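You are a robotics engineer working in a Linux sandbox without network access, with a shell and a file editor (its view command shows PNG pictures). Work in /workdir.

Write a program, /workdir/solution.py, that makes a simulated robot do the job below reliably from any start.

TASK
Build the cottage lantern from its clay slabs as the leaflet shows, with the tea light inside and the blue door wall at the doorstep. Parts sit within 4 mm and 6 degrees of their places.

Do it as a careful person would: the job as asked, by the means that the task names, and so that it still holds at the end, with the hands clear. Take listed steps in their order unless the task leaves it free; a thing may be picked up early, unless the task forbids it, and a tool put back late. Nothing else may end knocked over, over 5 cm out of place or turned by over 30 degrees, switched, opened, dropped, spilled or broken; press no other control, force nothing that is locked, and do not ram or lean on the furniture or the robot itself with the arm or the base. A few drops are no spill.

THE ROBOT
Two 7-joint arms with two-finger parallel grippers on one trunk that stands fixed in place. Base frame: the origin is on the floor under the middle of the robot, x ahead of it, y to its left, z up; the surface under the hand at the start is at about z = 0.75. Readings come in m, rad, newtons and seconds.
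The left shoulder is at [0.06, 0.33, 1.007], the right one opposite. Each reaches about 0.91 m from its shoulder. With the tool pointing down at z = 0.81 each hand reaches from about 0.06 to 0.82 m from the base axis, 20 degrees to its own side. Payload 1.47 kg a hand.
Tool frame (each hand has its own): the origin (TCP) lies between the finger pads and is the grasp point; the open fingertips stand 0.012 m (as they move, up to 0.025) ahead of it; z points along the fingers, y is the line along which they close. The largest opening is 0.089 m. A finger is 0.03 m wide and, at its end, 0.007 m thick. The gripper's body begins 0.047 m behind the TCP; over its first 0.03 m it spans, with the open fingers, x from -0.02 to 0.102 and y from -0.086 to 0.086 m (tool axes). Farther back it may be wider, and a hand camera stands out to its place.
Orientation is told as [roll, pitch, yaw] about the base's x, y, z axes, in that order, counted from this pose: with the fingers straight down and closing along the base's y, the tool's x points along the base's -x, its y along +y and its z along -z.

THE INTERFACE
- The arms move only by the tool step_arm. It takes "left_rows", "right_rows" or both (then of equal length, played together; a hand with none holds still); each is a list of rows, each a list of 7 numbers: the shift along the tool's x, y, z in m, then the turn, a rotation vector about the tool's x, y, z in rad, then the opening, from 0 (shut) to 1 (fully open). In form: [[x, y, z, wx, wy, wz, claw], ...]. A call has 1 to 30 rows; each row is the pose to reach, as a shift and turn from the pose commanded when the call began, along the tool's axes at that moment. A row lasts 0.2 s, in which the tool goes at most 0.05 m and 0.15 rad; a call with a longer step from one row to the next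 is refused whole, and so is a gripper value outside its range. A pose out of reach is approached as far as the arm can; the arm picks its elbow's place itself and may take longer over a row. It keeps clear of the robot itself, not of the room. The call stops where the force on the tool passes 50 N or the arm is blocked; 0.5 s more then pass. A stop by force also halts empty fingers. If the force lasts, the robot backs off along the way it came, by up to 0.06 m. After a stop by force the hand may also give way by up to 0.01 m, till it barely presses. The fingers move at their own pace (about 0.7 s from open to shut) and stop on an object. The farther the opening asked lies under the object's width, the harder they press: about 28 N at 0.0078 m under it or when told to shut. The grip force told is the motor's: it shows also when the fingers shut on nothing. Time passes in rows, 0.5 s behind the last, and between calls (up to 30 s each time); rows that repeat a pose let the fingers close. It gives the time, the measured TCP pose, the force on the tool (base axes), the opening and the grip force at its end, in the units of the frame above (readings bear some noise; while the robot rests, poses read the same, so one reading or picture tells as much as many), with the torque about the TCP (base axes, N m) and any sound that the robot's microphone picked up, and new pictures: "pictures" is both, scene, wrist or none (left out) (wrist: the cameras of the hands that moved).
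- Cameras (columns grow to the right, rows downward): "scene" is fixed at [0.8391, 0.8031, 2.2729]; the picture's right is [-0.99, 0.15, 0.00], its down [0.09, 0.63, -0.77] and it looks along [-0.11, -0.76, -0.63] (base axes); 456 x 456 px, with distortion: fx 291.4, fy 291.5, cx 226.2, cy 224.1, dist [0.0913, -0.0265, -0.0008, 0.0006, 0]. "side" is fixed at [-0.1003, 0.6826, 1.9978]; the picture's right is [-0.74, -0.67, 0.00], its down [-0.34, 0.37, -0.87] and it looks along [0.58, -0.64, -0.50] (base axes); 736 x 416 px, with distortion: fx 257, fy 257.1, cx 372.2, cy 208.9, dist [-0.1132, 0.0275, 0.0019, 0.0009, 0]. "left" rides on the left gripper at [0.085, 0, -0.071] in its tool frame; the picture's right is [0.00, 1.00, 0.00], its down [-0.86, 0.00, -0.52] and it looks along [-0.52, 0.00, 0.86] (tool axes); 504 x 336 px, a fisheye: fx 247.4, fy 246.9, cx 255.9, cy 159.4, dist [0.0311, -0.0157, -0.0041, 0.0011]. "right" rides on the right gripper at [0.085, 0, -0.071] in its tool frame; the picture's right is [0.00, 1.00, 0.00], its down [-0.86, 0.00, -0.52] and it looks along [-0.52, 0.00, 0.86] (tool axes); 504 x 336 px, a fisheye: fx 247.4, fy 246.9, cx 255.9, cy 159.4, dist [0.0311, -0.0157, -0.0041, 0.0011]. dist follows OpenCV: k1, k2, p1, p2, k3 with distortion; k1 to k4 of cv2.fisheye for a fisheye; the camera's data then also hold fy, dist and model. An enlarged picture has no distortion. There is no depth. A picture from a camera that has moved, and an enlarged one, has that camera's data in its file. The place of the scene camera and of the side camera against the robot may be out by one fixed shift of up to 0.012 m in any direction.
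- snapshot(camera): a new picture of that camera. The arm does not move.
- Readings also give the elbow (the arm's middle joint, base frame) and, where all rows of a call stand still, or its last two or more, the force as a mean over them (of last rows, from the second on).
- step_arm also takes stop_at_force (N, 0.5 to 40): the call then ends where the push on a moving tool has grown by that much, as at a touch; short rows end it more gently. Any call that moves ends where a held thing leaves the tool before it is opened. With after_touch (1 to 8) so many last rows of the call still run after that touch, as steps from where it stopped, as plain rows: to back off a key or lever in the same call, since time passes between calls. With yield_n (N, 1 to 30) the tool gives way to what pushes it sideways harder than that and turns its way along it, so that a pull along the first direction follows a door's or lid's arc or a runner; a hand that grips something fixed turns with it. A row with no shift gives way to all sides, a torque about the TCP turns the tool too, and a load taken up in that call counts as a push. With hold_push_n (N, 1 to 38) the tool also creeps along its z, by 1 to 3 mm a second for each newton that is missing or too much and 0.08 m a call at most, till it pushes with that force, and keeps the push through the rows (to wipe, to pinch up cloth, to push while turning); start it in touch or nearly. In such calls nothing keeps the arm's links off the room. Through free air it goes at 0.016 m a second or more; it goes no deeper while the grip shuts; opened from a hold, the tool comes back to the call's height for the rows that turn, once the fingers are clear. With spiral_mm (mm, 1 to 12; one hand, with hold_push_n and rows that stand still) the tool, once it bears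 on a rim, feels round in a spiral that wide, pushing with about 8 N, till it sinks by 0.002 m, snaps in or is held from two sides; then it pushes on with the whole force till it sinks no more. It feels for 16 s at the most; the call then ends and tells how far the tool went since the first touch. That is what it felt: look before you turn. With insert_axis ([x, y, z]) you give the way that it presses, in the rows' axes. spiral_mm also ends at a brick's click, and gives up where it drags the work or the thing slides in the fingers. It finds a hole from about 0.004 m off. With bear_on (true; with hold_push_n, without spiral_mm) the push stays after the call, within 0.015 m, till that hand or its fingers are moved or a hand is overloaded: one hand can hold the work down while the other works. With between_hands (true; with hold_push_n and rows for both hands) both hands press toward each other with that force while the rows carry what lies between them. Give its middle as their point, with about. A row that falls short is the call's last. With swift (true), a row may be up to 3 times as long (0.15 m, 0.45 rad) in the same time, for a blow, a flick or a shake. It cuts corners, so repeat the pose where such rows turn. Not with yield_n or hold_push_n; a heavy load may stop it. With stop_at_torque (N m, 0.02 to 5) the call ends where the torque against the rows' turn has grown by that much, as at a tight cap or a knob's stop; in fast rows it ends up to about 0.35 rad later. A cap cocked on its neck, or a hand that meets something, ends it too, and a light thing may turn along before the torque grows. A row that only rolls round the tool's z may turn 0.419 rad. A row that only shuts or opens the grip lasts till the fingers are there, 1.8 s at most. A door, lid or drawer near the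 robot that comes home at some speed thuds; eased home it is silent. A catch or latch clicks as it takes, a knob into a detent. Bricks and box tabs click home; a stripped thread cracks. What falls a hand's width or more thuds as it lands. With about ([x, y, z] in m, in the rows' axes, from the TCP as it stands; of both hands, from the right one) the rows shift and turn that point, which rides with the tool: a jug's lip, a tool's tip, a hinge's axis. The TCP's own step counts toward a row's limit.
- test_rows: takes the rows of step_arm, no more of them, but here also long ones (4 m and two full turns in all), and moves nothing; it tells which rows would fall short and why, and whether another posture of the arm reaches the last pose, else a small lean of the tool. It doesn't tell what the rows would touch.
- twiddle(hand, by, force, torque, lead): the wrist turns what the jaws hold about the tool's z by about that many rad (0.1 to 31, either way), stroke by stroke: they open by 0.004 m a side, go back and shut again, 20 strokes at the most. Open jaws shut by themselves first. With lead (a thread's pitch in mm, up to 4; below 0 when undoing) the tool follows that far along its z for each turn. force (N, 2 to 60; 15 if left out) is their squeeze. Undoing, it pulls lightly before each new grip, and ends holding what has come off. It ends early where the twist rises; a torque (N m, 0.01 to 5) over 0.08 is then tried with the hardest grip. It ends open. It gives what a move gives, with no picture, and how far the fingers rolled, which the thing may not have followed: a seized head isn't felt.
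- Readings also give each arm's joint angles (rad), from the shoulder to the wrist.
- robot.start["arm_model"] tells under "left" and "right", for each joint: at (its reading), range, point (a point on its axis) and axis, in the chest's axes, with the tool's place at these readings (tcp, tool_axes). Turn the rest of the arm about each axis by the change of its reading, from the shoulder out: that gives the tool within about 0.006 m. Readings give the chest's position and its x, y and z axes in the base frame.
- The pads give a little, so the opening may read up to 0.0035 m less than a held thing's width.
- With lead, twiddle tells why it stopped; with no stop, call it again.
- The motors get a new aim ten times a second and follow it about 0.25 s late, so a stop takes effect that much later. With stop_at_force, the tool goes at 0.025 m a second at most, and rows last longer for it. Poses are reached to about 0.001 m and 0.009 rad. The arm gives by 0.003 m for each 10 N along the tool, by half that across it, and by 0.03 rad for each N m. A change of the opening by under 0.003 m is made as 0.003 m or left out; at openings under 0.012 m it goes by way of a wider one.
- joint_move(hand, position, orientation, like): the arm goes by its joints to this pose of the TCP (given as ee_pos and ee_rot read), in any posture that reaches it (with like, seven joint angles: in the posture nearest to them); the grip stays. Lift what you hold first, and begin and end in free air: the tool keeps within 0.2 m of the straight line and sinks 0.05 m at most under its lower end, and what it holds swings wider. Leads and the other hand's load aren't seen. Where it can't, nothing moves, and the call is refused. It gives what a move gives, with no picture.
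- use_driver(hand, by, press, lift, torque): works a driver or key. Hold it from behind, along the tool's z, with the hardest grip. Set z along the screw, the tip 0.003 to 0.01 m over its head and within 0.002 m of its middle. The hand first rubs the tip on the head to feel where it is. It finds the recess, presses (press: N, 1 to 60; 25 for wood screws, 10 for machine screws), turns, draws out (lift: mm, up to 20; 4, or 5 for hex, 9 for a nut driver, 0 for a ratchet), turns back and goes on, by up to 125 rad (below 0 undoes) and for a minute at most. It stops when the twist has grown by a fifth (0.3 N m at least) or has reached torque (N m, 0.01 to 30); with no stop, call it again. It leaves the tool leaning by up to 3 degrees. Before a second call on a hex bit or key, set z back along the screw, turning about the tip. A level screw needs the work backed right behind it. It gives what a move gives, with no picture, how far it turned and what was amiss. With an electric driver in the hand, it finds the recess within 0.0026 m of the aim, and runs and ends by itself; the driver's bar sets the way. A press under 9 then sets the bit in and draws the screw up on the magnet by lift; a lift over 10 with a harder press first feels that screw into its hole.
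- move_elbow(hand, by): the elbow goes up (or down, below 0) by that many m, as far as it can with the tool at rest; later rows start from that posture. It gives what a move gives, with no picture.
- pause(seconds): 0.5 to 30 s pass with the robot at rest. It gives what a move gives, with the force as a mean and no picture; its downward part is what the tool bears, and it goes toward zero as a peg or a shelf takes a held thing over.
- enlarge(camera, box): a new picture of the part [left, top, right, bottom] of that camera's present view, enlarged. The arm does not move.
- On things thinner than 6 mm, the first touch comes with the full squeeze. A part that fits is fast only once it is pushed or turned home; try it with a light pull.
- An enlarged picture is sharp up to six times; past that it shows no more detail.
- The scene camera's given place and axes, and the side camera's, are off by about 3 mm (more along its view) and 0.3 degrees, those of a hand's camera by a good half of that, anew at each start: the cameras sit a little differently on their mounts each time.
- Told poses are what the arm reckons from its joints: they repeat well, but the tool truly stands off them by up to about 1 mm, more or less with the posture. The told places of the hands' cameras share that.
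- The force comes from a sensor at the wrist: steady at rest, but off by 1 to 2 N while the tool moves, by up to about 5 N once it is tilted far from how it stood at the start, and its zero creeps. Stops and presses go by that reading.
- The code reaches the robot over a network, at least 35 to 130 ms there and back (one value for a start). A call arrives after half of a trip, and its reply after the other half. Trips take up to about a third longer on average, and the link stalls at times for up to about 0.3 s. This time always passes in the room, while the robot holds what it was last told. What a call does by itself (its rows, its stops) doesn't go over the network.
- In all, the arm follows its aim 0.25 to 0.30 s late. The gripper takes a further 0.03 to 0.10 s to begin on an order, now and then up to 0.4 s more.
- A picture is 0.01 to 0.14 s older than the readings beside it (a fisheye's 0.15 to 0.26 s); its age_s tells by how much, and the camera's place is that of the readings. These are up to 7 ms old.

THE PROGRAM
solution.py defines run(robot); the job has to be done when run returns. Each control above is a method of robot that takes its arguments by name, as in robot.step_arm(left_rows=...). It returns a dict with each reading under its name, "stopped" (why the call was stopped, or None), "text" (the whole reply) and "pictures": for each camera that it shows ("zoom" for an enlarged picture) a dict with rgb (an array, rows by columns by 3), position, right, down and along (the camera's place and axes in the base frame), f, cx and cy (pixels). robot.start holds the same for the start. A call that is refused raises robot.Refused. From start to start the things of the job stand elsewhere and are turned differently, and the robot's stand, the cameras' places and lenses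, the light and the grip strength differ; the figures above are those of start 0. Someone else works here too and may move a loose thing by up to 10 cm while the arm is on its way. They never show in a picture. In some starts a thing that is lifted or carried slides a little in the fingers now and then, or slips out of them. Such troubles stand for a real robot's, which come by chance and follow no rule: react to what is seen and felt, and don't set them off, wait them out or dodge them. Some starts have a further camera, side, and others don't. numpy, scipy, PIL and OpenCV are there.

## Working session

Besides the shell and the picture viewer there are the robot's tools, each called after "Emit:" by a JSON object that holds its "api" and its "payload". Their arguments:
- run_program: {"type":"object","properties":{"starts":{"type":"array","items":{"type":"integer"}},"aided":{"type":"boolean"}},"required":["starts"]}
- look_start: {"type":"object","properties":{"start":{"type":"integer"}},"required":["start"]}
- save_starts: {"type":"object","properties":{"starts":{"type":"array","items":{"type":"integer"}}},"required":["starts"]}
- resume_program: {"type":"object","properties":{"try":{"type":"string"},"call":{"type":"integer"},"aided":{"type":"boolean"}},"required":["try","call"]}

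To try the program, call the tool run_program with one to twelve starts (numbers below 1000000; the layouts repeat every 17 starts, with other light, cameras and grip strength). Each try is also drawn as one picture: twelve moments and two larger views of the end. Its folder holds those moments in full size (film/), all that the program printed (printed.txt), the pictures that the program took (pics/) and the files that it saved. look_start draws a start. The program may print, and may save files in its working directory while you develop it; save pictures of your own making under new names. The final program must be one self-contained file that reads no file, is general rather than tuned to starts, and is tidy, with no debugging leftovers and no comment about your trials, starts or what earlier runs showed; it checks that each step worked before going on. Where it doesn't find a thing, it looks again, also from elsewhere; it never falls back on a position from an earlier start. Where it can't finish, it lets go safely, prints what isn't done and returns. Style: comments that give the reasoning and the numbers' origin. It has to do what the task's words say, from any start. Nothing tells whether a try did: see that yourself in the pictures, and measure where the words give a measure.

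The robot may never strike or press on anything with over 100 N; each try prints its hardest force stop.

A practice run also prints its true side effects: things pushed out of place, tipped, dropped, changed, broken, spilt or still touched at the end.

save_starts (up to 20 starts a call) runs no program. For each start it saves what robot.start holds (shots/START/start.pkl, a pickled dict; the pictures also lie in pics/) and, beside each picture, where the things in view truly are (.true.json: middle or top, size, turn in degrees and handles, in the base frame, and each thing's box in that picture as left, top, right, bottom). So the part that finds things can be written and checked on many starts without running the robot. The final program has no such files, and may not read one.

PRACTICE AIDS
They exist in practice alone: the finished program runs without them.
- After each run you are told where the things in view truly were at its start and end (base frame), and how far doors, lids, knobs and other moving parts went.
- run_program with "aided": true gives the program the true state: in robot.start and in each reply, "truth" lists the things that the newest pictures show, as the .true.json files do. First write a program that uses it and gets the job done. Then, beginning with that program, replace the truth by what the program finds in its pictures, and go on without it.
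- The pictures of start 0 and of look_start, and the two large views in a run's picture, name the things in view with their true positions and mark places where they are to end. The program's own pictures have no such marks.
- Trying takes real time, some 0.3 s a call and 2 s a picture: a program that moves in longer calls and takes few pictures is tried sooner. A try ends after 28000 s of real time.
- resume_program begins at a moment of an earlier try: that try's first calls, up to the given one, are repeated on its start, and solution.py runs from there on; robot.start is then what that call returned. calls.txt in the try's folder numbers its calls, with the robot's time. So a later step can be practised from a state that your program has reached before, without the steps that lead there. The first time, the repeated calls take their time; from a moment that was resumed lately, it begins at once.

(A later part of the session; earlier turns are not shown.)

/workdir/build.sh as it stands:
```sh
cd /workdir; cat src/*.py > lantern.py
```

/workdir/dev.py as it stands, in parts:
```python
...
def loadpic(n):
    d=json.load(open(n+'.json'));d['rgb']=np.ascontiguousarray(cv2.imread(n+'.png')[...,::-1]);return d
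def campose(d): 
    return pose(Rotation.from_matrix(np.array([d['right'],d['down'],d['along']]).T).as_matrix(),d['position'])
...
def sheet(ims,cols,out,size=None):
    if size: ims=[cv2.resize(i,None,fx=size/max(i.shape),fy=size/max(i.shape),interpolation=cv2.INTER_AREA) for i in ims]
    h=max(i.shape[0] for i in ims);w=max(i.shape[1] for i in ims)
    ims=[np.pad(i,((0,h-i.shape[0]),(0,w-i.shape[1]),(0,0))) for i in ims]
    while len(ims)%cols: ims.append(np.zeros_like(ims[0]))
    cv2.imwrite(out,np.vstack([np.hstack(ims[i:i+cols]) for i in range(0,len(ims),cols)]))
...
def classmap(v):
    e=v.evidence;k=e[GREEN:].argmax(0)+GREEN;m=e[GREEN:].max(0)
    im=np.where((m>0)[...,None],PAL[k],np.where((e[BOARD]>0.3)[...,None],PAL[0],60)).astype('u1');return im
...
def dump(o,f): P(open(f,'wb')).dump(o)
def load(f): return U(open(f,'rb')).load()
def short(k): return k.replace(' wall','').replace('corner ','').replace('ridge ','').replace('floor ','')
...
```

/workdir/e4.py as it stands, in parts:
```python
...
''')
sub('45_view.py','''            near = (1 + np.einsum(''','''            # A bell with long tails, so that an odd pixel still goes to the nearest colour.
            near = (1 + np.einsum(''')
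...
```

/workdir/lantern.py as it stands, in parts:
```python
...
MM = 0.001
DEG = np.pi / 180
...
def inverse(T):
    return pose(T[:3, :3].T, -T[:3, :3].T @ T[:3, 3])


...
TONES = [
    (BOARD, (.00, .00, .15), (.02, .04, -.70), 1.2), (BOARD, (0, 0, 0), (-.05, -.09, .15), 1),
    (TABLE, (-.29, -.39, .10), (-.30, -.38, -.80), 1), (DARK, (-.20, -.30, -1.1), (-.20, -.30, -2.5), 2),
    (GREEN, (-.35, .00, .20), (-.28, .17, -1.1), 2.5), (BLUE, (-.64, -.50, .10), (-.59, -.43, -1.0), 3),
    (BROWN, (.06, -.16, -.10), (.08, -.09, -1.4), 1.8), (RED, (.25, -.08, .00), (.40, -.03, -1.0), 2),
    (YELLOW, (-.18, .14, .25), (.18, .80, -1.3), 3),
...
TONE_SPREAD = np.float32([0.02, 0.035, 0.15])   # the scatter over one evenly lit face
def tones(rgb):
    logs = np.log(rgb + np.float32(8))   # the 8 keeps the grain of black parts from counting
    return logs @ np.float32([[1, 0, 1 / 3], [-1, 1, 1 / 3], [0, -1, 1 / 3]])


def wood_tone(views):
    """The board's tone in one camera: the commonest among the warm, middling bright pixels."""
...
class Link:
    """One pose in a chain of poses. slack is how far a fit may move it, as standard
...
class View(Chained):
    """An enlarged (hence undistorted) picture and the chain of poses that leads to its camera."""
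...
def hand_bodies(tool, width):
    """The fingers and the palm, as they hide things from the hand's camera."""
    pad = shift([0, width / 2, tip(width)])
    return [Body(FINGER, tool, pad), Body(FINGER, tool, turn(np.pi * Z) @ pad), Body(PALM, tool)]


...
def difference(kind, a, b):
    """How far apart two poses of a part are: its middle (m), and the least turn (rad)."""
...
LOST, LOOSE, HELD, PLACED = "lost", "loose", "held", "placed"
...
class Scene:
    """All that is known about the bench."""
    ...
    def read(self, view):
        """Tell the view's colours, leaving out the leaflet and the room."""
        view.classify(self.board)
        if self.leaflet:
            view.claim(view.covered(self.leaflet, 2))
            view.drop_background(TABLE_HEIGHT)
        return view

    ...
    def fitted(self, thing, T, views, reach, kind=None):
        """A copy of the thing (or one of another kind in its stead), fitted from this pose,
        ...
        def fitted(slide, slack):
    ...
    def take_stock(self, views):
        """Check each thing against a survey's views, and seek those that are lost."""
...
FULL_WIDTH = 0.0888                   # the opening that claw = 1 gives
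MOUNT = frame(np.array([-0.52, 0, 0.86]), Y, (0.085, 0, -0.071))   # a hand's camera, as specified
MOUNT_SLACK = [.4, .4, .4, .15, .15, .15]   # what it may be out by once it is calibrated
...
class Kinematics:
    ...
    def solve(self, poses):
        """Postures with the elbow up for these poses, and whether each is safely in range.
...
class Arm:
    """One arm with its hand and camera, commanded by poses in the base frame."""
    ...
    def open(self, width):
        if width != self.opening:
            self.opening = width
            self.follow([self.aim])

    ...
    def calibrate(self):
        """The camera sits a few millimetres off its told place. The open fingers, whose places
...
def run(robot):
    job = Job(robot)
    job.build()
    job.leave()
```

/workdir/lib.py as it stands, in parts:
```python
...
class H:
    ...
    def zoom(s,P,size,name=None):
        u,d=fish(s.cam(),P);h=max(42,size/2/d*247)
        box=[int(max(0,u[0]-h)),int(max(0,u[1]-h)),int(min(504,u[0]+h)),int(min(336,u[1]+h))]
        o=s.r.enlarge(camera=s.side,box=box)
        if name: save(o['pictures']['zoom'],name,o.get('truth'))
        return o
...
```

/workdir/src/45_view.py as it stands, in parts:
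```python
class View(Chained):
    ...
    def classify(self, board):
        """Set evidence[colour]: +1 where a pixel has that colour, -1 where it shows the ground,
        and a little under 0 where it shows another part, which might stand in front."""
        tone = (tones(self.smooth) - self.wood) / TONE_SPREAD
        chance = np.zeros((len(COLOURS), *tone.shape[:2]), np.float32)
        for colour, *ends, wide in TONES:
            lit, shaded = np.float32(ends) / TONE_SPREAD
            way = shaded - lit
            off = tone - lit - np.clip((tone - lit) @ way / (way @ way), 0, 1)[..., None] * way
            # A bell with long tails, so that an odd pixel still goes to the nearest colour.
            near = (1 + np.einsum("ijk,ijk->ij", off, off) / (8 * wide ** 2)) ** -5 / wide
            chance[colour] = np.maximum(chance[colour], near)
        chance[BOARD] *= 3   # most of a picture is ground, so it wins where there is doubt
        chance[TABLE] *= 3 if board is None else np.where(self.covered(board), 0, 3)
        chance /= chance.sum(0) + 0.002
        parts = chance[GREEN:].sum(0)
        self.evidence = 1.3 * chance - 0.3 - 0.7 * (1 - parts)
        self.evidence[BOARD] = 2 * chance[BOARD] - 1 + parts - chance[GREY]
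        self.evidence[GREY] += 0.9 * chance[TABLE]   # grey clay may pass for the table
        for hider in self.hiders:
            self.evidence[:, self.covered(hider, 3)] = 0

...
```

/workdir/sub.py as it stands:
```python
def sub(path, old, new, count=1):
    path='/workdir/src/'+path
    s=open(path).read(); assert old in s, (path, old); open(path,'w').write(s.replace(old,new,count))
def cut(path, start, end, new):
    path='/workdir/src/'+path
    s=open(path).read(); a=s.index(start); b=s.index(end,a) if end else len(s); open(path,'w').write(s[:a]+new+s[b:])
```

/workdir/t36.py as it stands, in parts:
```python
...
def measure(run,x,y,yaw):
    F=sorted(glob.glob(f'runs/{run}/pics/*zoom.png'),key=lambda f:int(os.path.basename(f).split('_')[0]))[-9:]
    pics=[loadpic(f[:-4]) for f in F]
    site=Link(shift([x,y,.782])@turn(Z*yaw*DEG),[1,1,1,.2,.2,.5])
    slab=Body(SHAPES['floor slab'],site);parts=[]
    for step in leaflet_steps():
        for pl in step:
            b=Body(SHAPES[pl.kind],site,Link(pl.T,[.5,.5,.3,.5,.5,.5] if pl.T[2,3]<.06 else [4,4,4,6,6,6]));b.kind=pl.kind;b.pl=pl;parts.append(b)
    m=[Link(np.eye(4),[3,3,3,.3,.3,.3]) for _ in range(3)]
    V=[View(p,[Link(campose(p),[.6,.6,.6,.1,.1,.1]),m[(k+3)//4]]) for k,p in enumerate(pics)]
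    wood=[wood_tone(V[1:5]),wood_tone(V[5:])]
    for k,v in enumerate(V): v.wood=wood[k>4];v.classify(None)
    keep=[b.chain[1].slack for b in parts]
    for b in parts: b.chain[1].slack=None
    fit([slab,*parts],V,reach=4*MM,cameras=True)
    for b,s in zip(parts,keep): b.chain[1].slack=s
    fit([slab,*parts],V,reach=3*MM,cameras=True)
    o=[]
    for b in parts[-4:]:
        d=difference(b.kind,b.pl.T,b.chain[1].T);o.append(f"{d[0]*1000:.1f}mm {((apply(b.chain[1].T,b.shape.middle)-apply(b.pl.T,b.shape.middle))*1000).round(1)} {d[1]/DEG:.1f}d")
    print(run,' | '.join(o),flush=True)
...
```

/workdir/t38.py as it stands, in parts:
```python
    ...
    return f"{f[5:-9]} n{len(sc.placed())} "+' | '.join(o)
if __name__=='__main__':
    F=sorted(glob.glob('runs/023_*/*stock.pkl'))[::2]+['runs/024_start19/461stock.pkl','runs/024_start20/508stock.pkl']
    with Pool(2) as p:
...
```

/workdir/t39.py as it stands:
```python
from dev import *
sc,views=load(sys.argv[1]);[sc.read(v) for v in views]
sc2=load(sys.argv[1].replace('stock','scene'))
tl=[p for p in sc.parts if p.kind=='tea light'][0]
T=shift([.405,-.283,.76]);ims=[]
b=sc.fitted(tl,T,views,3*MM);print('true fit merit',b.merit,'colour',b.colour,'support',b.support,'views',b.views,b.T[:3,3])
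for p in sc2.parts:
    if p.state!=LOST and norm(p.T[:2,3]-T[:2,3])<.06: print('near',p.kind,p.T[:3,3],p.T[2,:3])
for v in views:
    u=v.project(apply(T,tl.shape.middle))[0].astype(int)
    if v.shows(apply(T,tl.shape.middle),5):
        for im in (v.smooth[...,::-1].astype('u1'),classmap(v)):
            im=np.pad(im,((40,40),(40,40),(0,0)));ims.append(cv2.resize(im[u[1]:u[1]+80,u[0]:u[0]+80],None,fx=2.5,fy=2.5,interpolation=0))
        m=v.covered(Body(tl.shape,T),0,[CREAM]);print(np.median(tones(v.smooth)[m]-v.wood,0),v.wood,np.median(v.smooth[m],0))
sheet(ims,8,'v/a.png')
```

View /workdir/v/a.png

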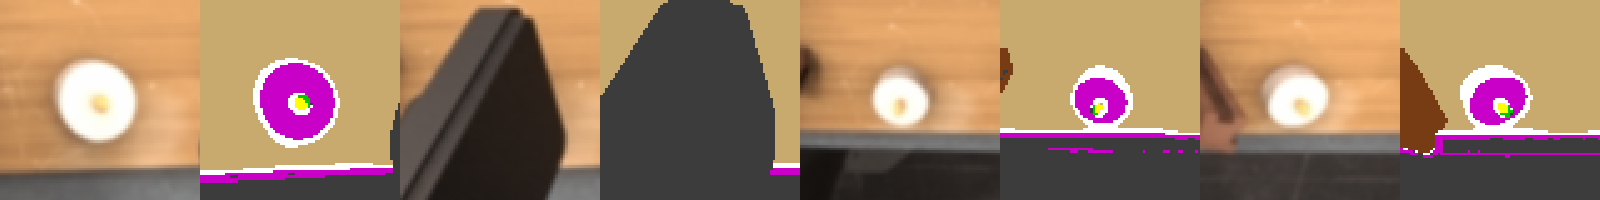

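```bash
cd /workdir && cat > e7.py <<'E'
from sub import *
sub('45_view.py','''        for colour, *ends, wide in TONES:
''','''        # Cream in full light burns out to white, and that has no colour cast.
        burnt_out = (CREAM, tones(np.full(3, 255)) - self.wood, (-.15, -.25, .25), 1.2)
        for colour, *ends, wide in [*TONES, burnt_out]:
''')
E
python3 e7.py && sh build.sh && python3 t39.py runs/027_start1010/040stock.pkl | head -2
```

```text
true fit merit 0.46270123731700974 colour 0.8488091837053308 support 0.6273154513925588 views 3.211815630764457 [ 0.4  -0.28  0.76]
[-0.3  -0.39  0.48] [0.3  0.42 5.08] [254.58 254.06 245.2 ]
```

Emit:
{"api": "save_starts", "payload": {"starts": [40,41,42,43,44,45,46,47,48,49,50,51,52,53,54,55,56,57,58,59]}}

```text
shots/40: start.pkl, pics/000_scene.true.json, pics/000_right.true.json, pics/000_left.true.json, pics/000_side.true.json
shots/41: start.pkl, pics/000_scene.true.json, pics/000_right.true.json, pics/000_left.true.json, pics/000_side.true.json
shots/42: start.pkl, pics/000_scene.true.json, pics/000_right.true.json, pics/000_left.true.json, pics/000_side.true.json
shots/43: start.pkl, pics/000_scene.true.json, pics/000_right.true.json, pics/000_left.true.json, pics/000_side.true.json
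shots/44: start.pkl, pics/000_scene.true.json, pics/000_right.true.json, pics/000_left.true.json, pics/000_side.true.json
shots/45: start.pkl, pics/000_scene.true.json, pics/000_right.true.json, pics/000_left.true.json, pics/000_side.true.json
shots/46: start.pkl, pics/000_scene.true.json, pics/000_right.true.json, pics/000_left.true.json, pics/000_side.true.json
shots/47: start.pkl, pics/000_scene.true.json, pics/000_right.true.json, pics/000_left.true.json, pics/000_side.true.json
shots/48: start.pkl, pics/000_scene.true.json, pics/000_right.true.json, pics/000_left.true.json, pics/000_side.true.json
shots/49: start.pkl, pics/000_scene.true.json, pics/000_right.true.json, pics/000_left.true.json, pics/000_side.true.json
shots/50: start.pkl, pics/000_scene.true.json, pics/000_right.true.json, pics/000_left.true.json, pics/000_side.true.json
shots/51: start.pkl, pics/000_scene.true.json, pics/000_right.true.json, pics/000_left.true.json, pics/000_side.true.json
shots/52: start.pkl, pics/000_scene.true.json, pics/000_right.true.json, pics/000_left.true.json, pics/000_side.true.json
shots/53: start.pkl, pics/000_scene.true.json, pics/000_right.true.json, pics/000_left.true.json, pics/000_side.true.json
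shots/54: start.pkl, pics/000_scene.true.json, pics/000_right.true.json, pics/000_left.true.json, pics/000_side.true.json
shots/55: start.pkl, pics/000_scene.true.json, pics/000_right.true.json, pics/000_left.true.json, pics/000_side.true.json
shots/56: start.pkl, pics/000_scene.true.json, pics/000_right.true.json, pics/000_left.true.json, pics/000_side.true.json
shots/57: start.pkl, pics/000_scene.true.json, pics/000_right.true.json, pics/000_left.true.json, pics/000_side.true.json
shots/58: start.pkl, pics/000_scene.true.json, pics/000_right.true.json, pics/000_left.true.json, pics/000_side.true.json
shots/59: start.pkl, pics/000_scene.true.json, pics/000_right.true.json, pics/000_left.true.json, pics/000_side.true.json
```

```bash
cd /workdir && cmp solution.py v/final_025.py && echo "solution.py = version tried in runs 025/026" ; diff v/final_025.py lantern.py | grep -c '^[<>]'; ls shots | wc -l; cat > t40.py <<'E'
"""the cameras' cast, exposure, blur and grain over the saved starts"""
from dev import *
rows=[]
for s in sorted(int(d) for d in os.listdir('shots') if d.isdigit()):
    st=pickle.load(open(f'shots/{s}/start.pkl','rb'))
    for side in ('right','left'):
        p=st['pictures'][side];v=View(p,[]);w=wood_tone([v]);rgb=p['rgb'].astype('f4')
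        m=(np.abs(tones(v.smooth)-w)<3*TONE_SPREAD).all(-1)
        g=rgb.mean(2);grain=np.median(np.abs(g-cv2.GaussianBlur(g,(0,0),1))[m]) if m.any() else 0
        sharp=np.percentile(np.abs(cv2.Laplacian(g,-1)),99.5)/np.percentile(np.abs(cv2.Laplacian(cv2.GaussianBlur(g,(0,0),2),-1)),99.5)
        rows.append((s,side=='left',*w,grain,sharp,m.mean()))
R=np.array(rows)
for k,n in zip(range(2,8),'r/g g/b bright grain sharp share'.split()):
    o=np.argsort(R[:,k]);f=lambda I:' '.join(f"{int(R[i,0])}{'rl'[int(R[i,1])]}:{R[i,k]:.2f}" for i in I)
    print(n,'med',round(np.median(R[:,k]),2),'| low',f(o[:4]),'| high',f(o[-4:]))
E
python3 t40.py
```

```text
solution.py = version tried in runs 025/026
18
37
r/g med 0.21 | low 3l:0.11 1r:0.14 42l:0.15 43r:0.16 | high 57l:0.25 14r:0.26 47l:0.26 8r:0.30
g/b med 0.35 | low 3l:0.17 42l:0.20 43r:0.29 1r:0.30 | high 49l:0.38 14r:0.39 6l:0.40 8r:0.42
bright med 5.19 | low 46l:5.01 2r:5.05 2l:5.05 52r:5.05 | high 40l:5.28 1r:5.28 59l:5.28 42l:5.38
grain med 1.4 | low 15r:0.88 11r:0.88 53l:0.90 58l:0.92 | high 40l:1.94 4l:2.05 55l:2.19 6r:2.22
sharp med 7.78 | low 11l:3.58 15r:3.79 50l:4.02 41r:4.28 | high 54r:14.03 4l:14.07 1l:14.77 40l:14.85
share med 0.16 | low 47r:0.04 8r:0.04 55l:0.05 13l:0.05 | high 10r:0.24 50r:0.24 1l:0.24 7r:0.25
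```

```bash
cd /workdir && cat > t41.py <<'E'
"""first surveys again, with each camera's cast and exposure pushed to the ends of their range"""
from dev import *
from multiprocessing import Pool
cv2.setNumThreads(1)
def recast(img,wood,want):
    lin=lambda t:np.exp(np.linalg.solve(np.array([[1,-1,0],[0,1,-1],[1/3,1/3,1/3]]),t))-8
    u=lambda x:np.arctanh(np.clip(x/255,0,.997))
    return np.float32(255*np.tanh(u(img)*u(np.minimum(lin(want),246))/u(lin(wood))))
def one(a):
    f,seed=a;rng=np.random.default_rng(seed);sc,views=load(f);ref=load(f.replace('stock','scene'));W=[]
    for half in (views[:4],views[4:]):
        want=np.array([rng.choice([.15,.30]),rng.choice([.28,.44]),rng.choice([4.97,5.28])])
        for v in half: v.smooth=recast(v.smooth,v.wood,want)
        w=wood_tone(half);W.append(w.round(2))
        for v in half: v.wood=w;sc.read(v)
    try: sc.take_stock(views)
    except Trouble as e: return f"{f[5:-13]} {W} TROUBLE {e}"
    o=[]
    for p in (sc.slab,*sc.parts):
        if p.state==LOST: o.append(short(p.kind)+':LOST');continue
        d=min([difference(p.kind,p.T,q.T) for q in (ref.slab,*ref.parts) if q.kind==p.kind and q.state!=LOST] or [(0,0)])
        m=sc.fitted(p,p.T,views,MM).merit
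        if d[0]>6*MM or d[1]>15*DEG: o.append(f"{short(p.kind)}:off{d[0]*1000:.0f}/{d[1]/DEG:.0f}d")
        elif m<.27: o.append(f"{short(p.kind)}:m{m:.2f}")
    return f"{f[5:-13]} #{seed} {W[0]}{W[1]} "+' '.join(o)
if __name__=='__main__':
    F=[sorted(glob.glob(d+'/*stock.pkl'))[0] for d in sorted(glob.glob('runs/02[0147]_*')) if glob.glob(d+'/*stock.pkl')]
    with Pool(2) as p:
        for r in p.imap(one,[(f,k+int(sys.argv[1])) for k,f in enumerate(F)]): print(r,flush=True)
E
export OMP_NUM_THREADS=1 OPENBLAS_NUM_THREADS=1; time python3 t41.py 0
```

```text
020_start1 #0 [0.29 0.34 5.24][0.15 0.28 4.97] chimney roof:LOST crested roof:LOST crested roof:LOST post:LOST post:LOST post:LOST post:LOST tea light:m0.23
020_start10 #1 [0.14 0.43 5.29][0.3  0.28 4.97] chimney roof:LOST crested roof:m0.25 crested roof:m0.25 post:LOST post:LOST post:LOST post:LOST tea light:off14/128d
020_start11 #2 [0.3  0.28 4.97][0.15 0.28 5.28] long grey:off113/38d window:off140/0d gable:LOST gable:LOST short grey:off500/50d short grey:off579/15d
020_start2 #3 [0.3  0.28 4.97][0.15 0.28 5.28] long grey:LOST window:off139/0d gable:LOST gable:LOST short grey:LOST short grey:LOST
020_start8 [array([0.22, 0.17, 4.7 ], dtype=float32), array([0.21, 0.44, 5.25], dtype=float32)] TROUBLE the board isn't found
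020_start9 #5 [0.3  0.44 4.97][0.25 0.28 5.28] beam:LOST door:LOST long grey:LOST post:LOST gable:m0.26 short grey:LOST short grey:LOST
021_start12 #6 [0.15 0.44 5.28][0.15 0.44 4.98] post:LOST post:m0.21
021_start13 [array([0.22, 0.44, 5.24], dtype=float32), array([0.21, 0.44, 5.24], dtype=float32)] TROUBLE the floor slab isn't found
021_start14 #8 [0.29 0.28 4.96][0.3  0.28 4.97] 
021_start15 [array([0.15, 0.44, 5.28], dtype=float32), array([0.15, 0.28, 5.28], dtype=float32)] TROUBLE the floor slab isn't found
021_start16 #10 [0.3  0.44 4.97][0.14 0.44 5.29] door:LOST long grey:LOST gable:LOST short grey:LOST short grey:LOST
021_start8 #11 [0.15 0.28 5.28][0.15 0.44 5.27] long grey:LOST window:off141/0d post:LOST gable:m0.26 gable:LOST short grey:LOST short grey:LOST
024_start19 #12 [0.25 0.28 5.28][0.3  0.28 4.97] beam:LOST chimney roof:off246/16d crested roof:off189/34d post:LOST post:LOST post:LOST
024_start20 [array([0.28, 0.35, 5.24], dtype=float32), array([0.25, 0.28, 5.28], dtype=float32)] TROUBLE the board isn't found
027_start1010 #14 [0.15 0.44 5.28][0.15 0.28 5.29] long grey:LOST post:LOST post:LOST short grey:LOST short grey:LOST chimney pot:off0/180d
027_start11906 #15 [0.21 0.44 5.25][0.3  0.28 4.97] post:LOST post:LOST post:LOST post:LOST
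real	2m17.451s
user	4m11.215s
sys	0m6.301s
```

```bash
cd /workdir && cat > t42.py <<'E'
"""replay the first survey of tries from their saved pictures; print weak finds, keep each material's tones"""
from dev import *
from multiprocessing import Pool
cv2.setNumThreads(1)
def replay(run):
    F=sorted(glob.glob(f'{run}/pics/*zoom.png'),key=lambda f:int(os.path.basename(f).split('_')[0]))[:10];views=[]
    for half in (F[:5],F[5:]):
        P=[loadpic(f[:-4]) for f in half];a=Arm.__new__(Arm);a.picture=lambda pts:P[0];a.hand=Link(np.eye(4));a.width=FULL_WIDTH;a.calibrate()
        m=Link(a.mount,MOUNT_SLACK);V=[]
        for p in P[1:]:
            T=campose(p)@inverse(MOUNT);V.append(View(p,[Link(T,[.4,.4,.4,.07,.07,.07]),m],hand_bodies(T,FULL_WIDTH)))
        w=wood_tone(V)
        for v in V: v.wood=w
        views+=V
    return Scene(),views
def one(run):
    key='v/sv_'+os.path.basename(run)+'.pkl';S=sorted(glob.glob(run+'/*stock.pkl'))
    sc,views=load(S[0]) if S else load(key) if os.path.exists(key) else replay(run)
    if not os.path.exists(key): dump((sc,views),key)
    for v in views: sc.read(v)
    try: sc.take_stock(views)
    except Trouble as e: return f"{run} TROUBLE {e}"
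    dump(sc,key.replace('sv_','sc_'));o=[]
    for p in (sc.slab,*sc.parts):
        if p.state==LOST: o.append(short(p.kind)+':LOST');continue
        b=sc.fitted(p,p.T,views,MM)
        if b.merit<.33: o.append(f"{short(p.kind)}:{b.merit:.2f}(c{b.colour:.1f} s{b.support:.1f} v{b.views:.1f})")
    return f"{run[5:]} {views[0].wood}{views[4].wood} "+' '.join(o)
if __name__=='__main__':
    with Pool(2) as p:
        for r in p.imap(one,sorted(glob.glob('runs/'+sys.argv[1]+'_*'))): print(r,flush=True)
E
export OMP_NUM_THREADS=1 OPENBLAS_NUM_THREADS=1; time python3 t42.py '02[0-6]' | sed 's/_start/:/' | cut -c1-170
```

```text
020:1 [0.15 0.31 5.09][0.21 0.34 4.99] 
020:10 [0.21 0.38 4.96][0.21 0.39 5.04] 
020:11 [0.21 0.36 4.89][0.18 0.36 5.  ] 
020:2 [0.22 0.37 5.  ][0.22 0.35 5.  ] 
020:8 [0.31 0.44 4.99][0.21 0.34 5.23] gable:0.27(c0.3 s0.6 v3.3)
020:9 [0.23 0.36 5.01][0.22 0.38 5.03] 
021:12 [0.22 0.34 5.18][0.17 0.33 5.19] 
021:13 [0.2  0.37 5.07][0.2  0.36 5.05] window:0.32(c0.6 s0.5 v2.9)
021:14 [0.27 0.4  5.12][0.23 0.39 5.  ] 
021:15 [0.22 0.36 5.13][0.21 0.35 5.12] 
021:16 [0.22 0.37 5.02][0.2  0.36 5.05] 
021:8 [0.31 0.44 4.99][0.21 0.34 5.23] gable:0.29(c0.3 s0.6 v3.3) short grey:0.32(c0.4 s0.6 v2.6)
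022:17 [0.23 0.38 4.93][0.23 0.37 4.98] 
022:21 [0.16 0.27 5.36][0.22 0.35 5.13] chimney roof:LOST crested roof:LOST crested roof:LOST window:0.25(c0.4 s0.5 v2.4) chimney pot:LOST
022:23 [0.23 0.37 5.03][0.23 0.39 5.  ] 
022:30 [0.23 0.34 5.05][0.24 0.36 5.14] window:0.30(c0.5 s0.5 v3.3)
023:17 [0.23 0.38 4.93][0.23 0.37 4.98] 
023:25 [0.25 0.39 5.02][0.2  0.36 4.99] 
023:28 [0.2  0.36 5.05][0.24 0.36 5.06] 
023:31 [0.2  0.36 4.9 ][0.2  0.36 5.02] 
024:19 [0.21 0.4  4.92][0.22 0.35 5.  ] 
024:20 [0.26 0.38 4.86][0.22 0.35 5.2 ] 
025:101 [0.2  0.36 5.05][0.25 0.39 4.97] 
025:1010 [0.3  0.42 5.08][0.23 0.4  5.2 ] 
025:202 [0.23 0.36 5.11][0.22 0.35 5.02] 
025:303 [0.24 0.4  5.01][0.22 0.38 5.03] 
025:404 [0.23 0.36 5.07][0.19 0.35 5.05] 
025:505 [0.22 0.35 5.1 ][0.21 0.36 5.13] gable:0.30(c0.4 s0.6 v3.3)
025:606 [0.25 0.4  4.91][0.2  0.35 4.99] post:0.32(c0.8 s0.5 v2.2)
025:707 [0.2  0.35 4.97][0.2  0.34 5.09] 
025:808 [0.24 0.39 4.99][0.19 0.35 5.04] post:0.32(c0.8 s0.6 v1.0)
025:909 [0.24 0.38 5.12][0.21 0.35 5.1 ] 
026:10205 [0.18 0.36 5.  ][0.23 0.39 5.05] 
026:11906 [0.22 0.39 5.06][0.2  0.39 5.  ] window:0.31(c0.6 s0.5 v3.5)
026:1700 [0.23 0.39 4.97][0.26 0.39 4.99] 
026:3401 [0.23 0.38 4.92][0.21 0.36 4.98] 
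026:5102 [0.23 0.41 4.97][0.25 0.41 4.99] 
026:6803 [0.25 0.44 5.04][0.2  0.38 5.09] 
026:8504 [0.25 0.38 5.01][0.18 0.33 5.18] gable:0.32(c0.4 s0.6 v3.1) short grey:LOST
real	5m54.257s
user	11m4.680s
sys	0m16.377s
```

```bash
cd /workdir
cat > t43.py <<'E'
from dev import *
ims=[]
for r,I in (('022_start21',(0,1,3)),('021_start8',(0,))):
    sc,views=load(f'v/sv_{r}.pkl');[sc.read(v) for v in views];sc=load(f'v/sc_{r}.pkl');[sc.read(v) for v in views]
    for k in I: ims.append(np.vstack([views[k].smooth[...,::-1].astype('u1'),classmap(views[k])]))
sheet(ims,4,'v/a.png',600)
E
python3 t43.py; grep -h "stock" runs/022_start21/log.txt | cut -c1-150 | head -4
```

```text
[22] stock med 0.7 chimney roof:LOST crested roof:LOST crested roof:LOST chimney pot:LOST
[69] stock med 0.8 beam:err1/5d chimney roof:LOST crested roof:LOST crested roof:LOST post:LOST chimney pot:LOST
[143] stock med 1.0 beam:err1/5d chimney roof:LOST crested roof:LOST crested roof:LOST post:LOST chimney pot:LOST
[161] stock med 0.7 beam:err1/5d chimney roof:LOST crested roof:LOST crested roof:LOST post:LOST chimney pot:LOST
```

View /workdir/v/a.png

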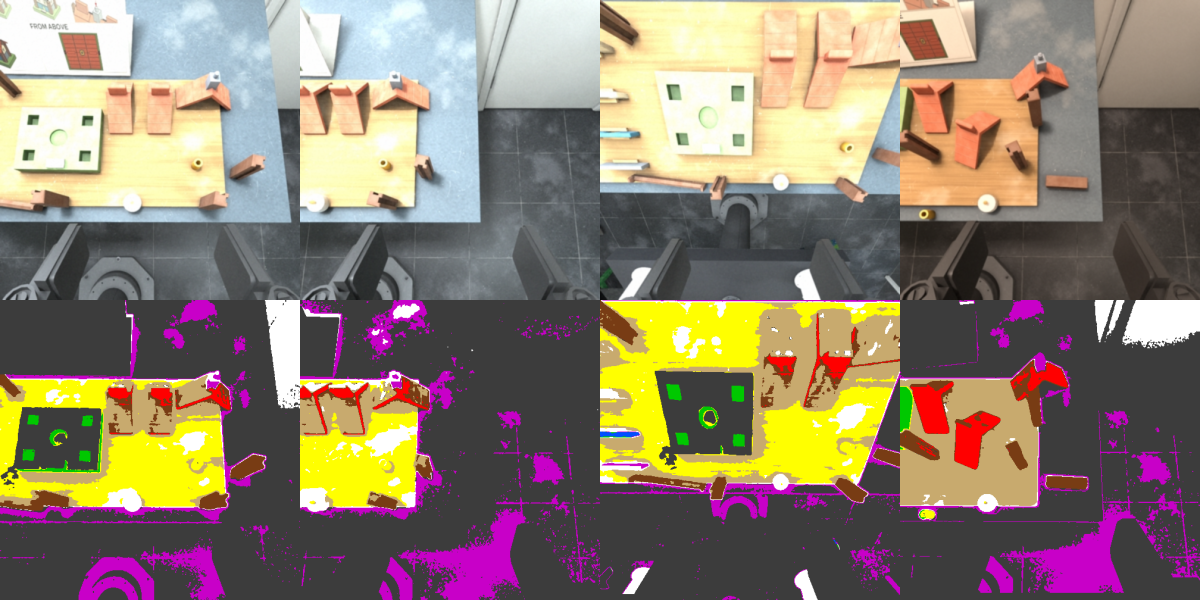

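```bash
cd /workdir; cat src/30_views.py; cat src/45_view.py; wc -l src/*.py
```

```text
# ------------------------------------------------------------------ pictures and colours

FAINT = 0.05   # a step in tone (log brightness over two pixels) that is only just an edge

# Each material's tone in light and in shade, as pictures of it show it, less the wooden board's.
# Taking the board as the zero removes a camera's colour cast. A tone is (log red/green,
# log green/blue, log brightness). The last number widens the spread for colours that have no
# near neighbour.
TONES = [
    (BOARD, (.00, .00, .15), (.02, .04, -.70), 1.2), (BOARD, (0, 0, 0), (-.05, -.09, .15), 1),
    (TABLE, (-.29, -.39, .10), (-.30, -.38, -.80), 1), (DARK, (-.20, -.30, -1.1), (-.20, -.30, -2.5), 2),
    (GREEN, (-.35, .00, .20), (-.28, .17, -1.1), 2.5), (BLUE, (-.64, -.50, .10), (-.59, -.43, -1.0), 3),
    (BROWN, (.06, -.16, -.10), (.08, -.09, -1.4), 1.8), (RED, (.25, -.08, .00), (.40, -.03, -1.0), 2),
    (YELLOW, (-.18, .14, .25), (.18, .80, -1.3), 3),
    (CREAM, (-.21, -.34, .45), (-.12, -.20, .10), 1.2), (CREAM, (-.13, -.22, .10), (-.06, -.13, -.45), 1.2),
    (GREY, (-.25, -.40, .25), (-.24, -.38, -.40), 1.1), (GREY, (-.21, -.34, -.10), (-.15, -.28, -.60), 1.2),
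    # In the house's shade the light comes from the green slab.
    (GREY, (-.28, -.34, -.55), (-.31, -.23, -1.3), 1.4), (CREAM, (-.17, -.18, -.10), (-.30, -.13, -.75), 1.4),
]
TONE_SPREAD = np.float32([0.02, 0.035, 0.15])   # the scatter over one evenly lit face


def tones(rgb):
    logs = np.log(rgb + np.float32(8))   # the 8 keeps the grain of black parts from counting
    return logs @ np.float32([[1, 0, 1 / 3], [-1, 1, 1 / 3], [0, -1, 1 / 3]])


def wood_tone(views):
    """The board's tone in one camera: the commonest among the warm, middling bright pixels."""
    found = np.vstack([tones(view.smooth[::4, ::4]).reshape(-1, 3) for view in views])
    middle = np.array([0.23, 0.36, 5.13])   # light wood: red 214, green 168, blue 115
    for spread in (6, 3, 2):
        near = (np.abs(found - middle) < spread * TONE_SPREAD).all(1)
        if near.any():
            middle = np.median(found[near], axis=0)
    return np.float32(middle)


def sample(image, pixels):
    """The image's values at these (column, row) places, given as a 2-d array of places."""
    return cv2.remap(image, pixels.astype(np.float32), None, cv2.INTER_LINEAR,
                     borderMode=cv2.BORDER_REPLICATE)


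class View(Chained):
    """An enlarged (hence undistorted) picture and the chain of poses that leads to its camera."""

    def __init__(self, picture, chain, hiders=(), wood=None):
        super().__init__(chain)
        self.hiders, self.wood = list(hiders), wood
        self.f, self.centre = picture["f"], np.array([picture["cx"], picture["cy"]])
        self.size = np.array(picture["rgb"].shape[1::-1])
        self.smooth = cv2.GaussianBlur(picture["rgb"].astype(np.float32), (0, 0), 0.8)
        self.evidence = None

    def project(self, points):
        local = apply(inverse(self.T), points)
        depth = np.maximum(local[..., 2], 1e-3)
        return self.centre + self.f * local[..., :2] / depth[..., None], depth

    def shows(self, points, margin=0):
        pixels, depth = self.project(points)
        return ((pixels > margin) & (pixels < self.size - 1 - margin)).all(-1) & (depth > 0.02)

    def evidence_at(self, pixels, colours):
        pixels = np.clip(pixels.round(), 0, self.size - 1).astype(int)
        return self.evidence[colours, pixels[..., 1], pixels[..., 0]]

    def at_height(self, pixels, height):
        """Where the pixels' rays reach this height."""
        T = self.T
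        rays = np.c_[(pixels - self.centre) / self.f, np.ones(len(pixels))] @ T[:3, :3].T
        return T[:3, 3] + rays * ((height - T[2, 3]) / np.minimum(rays[:, 2], -0.05))[:, None]

    def covered(self, body, grow=0, colours=COLOURS):
        """The pixels that the body's pieces of these colours cover, grown by so many."""
        mask = np.zeros(self.size[::-1], np.uint8)
        for corners, colour in body.shape.pieces:
            pixels, depth = self.project(apply(body.T, corners))
            if colour in colours and (depth > 0.01).sum() > 2:
                cv2.fillConvexPoly(mask, cv2.convexHull(pixels[depth > 0.01].round().astype(np.int32)), 1)
        return cv2.dilate(mask, np.ones((2 * grow + 1,) * 2, np.uint8)) > 0

    def classify(self, board):
        """Set evidence[colour]: +1 where a pixel has that colour, -1 where it shows the ground,
        and a little under 0 where it shows another part, which might stand in front."""
        tone = (tones(self.smooth) - self.wood) / TONE_SPREAD
        chance = np.zeros((len(COLOURS), *tone.shape[:2]), np.float32)
        # Cream in full light burns out to white, and that has no colour cast.
        burnt_out = (CREAM, tones(np.full(3, 255)) - self.wood, (-.15, -.25, .25), 1.2)
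        for colour, *ends, wide in [*TONES, burnt_out]:
            lit, shaded = np.float32(ends) / TONE_SPREAD
            way = shaded - lit
            off = tone - lit - np.clip((tone - lit) @ way / (way @ way), 0, 1)[..., None] * way
            # A bell with long tails, so that an odd pixel still goes to the nearest colour.
            near = (1 + np.einsum("ijk,ijk->ij", off, off) / (8 * wide ** 2)) ** -5 / wide
            chance[colour] = np.maximum(chance[colour], near)
        chance[BOARD] *= 3   # most of a picture is ground, so it wins where there is doubt
        chance[TABLE] *= 3 if board is None else np.where(self.covered(board), 0, 3)
        chance /= chance.sum(0) + 0.002
        parts = chance[GREEN:].sum(0)
        self.evidence = 1.3 * chance - 0.3 - 0.7 * (1 - parts)
        self.evidence[BOARD] = 2 * chance[BOARD] - 1 + parts - chance[GREY]
        self.evidence[GREY] += 0.9 * chance[TABLE]   # grey clay may pass for the table
        for hider in self.hiders:
            self.evidence[:, self.covered(hider, 3)] = 0

    def drop_background(self, height):
        """Patches of over 250 cm^2 at this height, six times the largest wall, are the room's."""
        for evidence in self.evidence[BLUE:]:
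            _, labels, stats, middles = cv2.connectedComponentsWithStats(np.uint8(evidence > 0.05))
            ranges = self.project(self.at_height(middles, height))[1]
            large = stats[:, cv2.CC_STAT_AREA] * (ranges / self.f) ** 2 > 0.025
            evidence[large[labels] & (evidence > 0)] = -0.3

    def claim(self, mask, colours=COLOURS):
        """Something accounts for these colours in the mask: there they speak for nothing else."""
        for colour in colours:
            self.evidence[colour][mask] = np.minimum(self.evidence[colour][mask], 0)

    def without(self, bodies, colour):
        """A copy in which the bodies have claimed their share of this colour, or of its like."""
        view = copy.copy(self)
        view.evidence = self.evidence.copy()
        alike = next((pair for pair in ((CREAM, GREY), (RED, BROWN)) if colour in pair), [colour])
        for body in bodies:
            if np.isin(body.shape.colours, alike).any():
                view.claim(view.covered(body, 2, alike), [colour])
        return view


def hand_bodies(tool, width):
    """The fingers and the palm, as they hide things from the hand's camera."""
    pad = shift([0, width / 2, tip(width)])
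    return [Body(FINGER, tool, pad), Body(FINGER, tool, turn(np.pi * Z) @ pad), Body(PALM, tool)]


def agreement(body, views, others):
    """How well the colours bear the body out (-1 to 1), and how many views' worth of it is seen."""
    shape, T = body.shape, body.T
    points, normals = apply(T, shape.points[:400]), shape.normals[:400] @ T[:3, :3].T
    score = seen = 0
    for view in views:
        eye = view.T[:3, 3]
        facing = (normals * unit(eye - points)).sum(1)
        k = np.flatnonzero((facing > 0.1) & view.shows(points, 2))
        k = k[~hidden(points[k] + 0.3 * MM * normals[k], eye, [body, *others, *view.hiders])]
        score += view.evidence_at(view.project(points[k])[0], shape.colours[k]) @ facing[k]
        seen += facing[k].sum()
    return score / (seen + 1e-9), seen / (len(points) / 4)   # a view shows a quarter of the surface
    80 src/10_geometry.py
   220 src/20_shapes.py
    44 src/30_views.py
   184 src/40_fit.py
   108 src/45_view.py
   119 src/50_search.py
   368 src/55_scene.py
   255 src/60_arm.py
   136 src/65_room.py
   246 src/70_plan.py
   397 src/80_job.py
  2157 total
```

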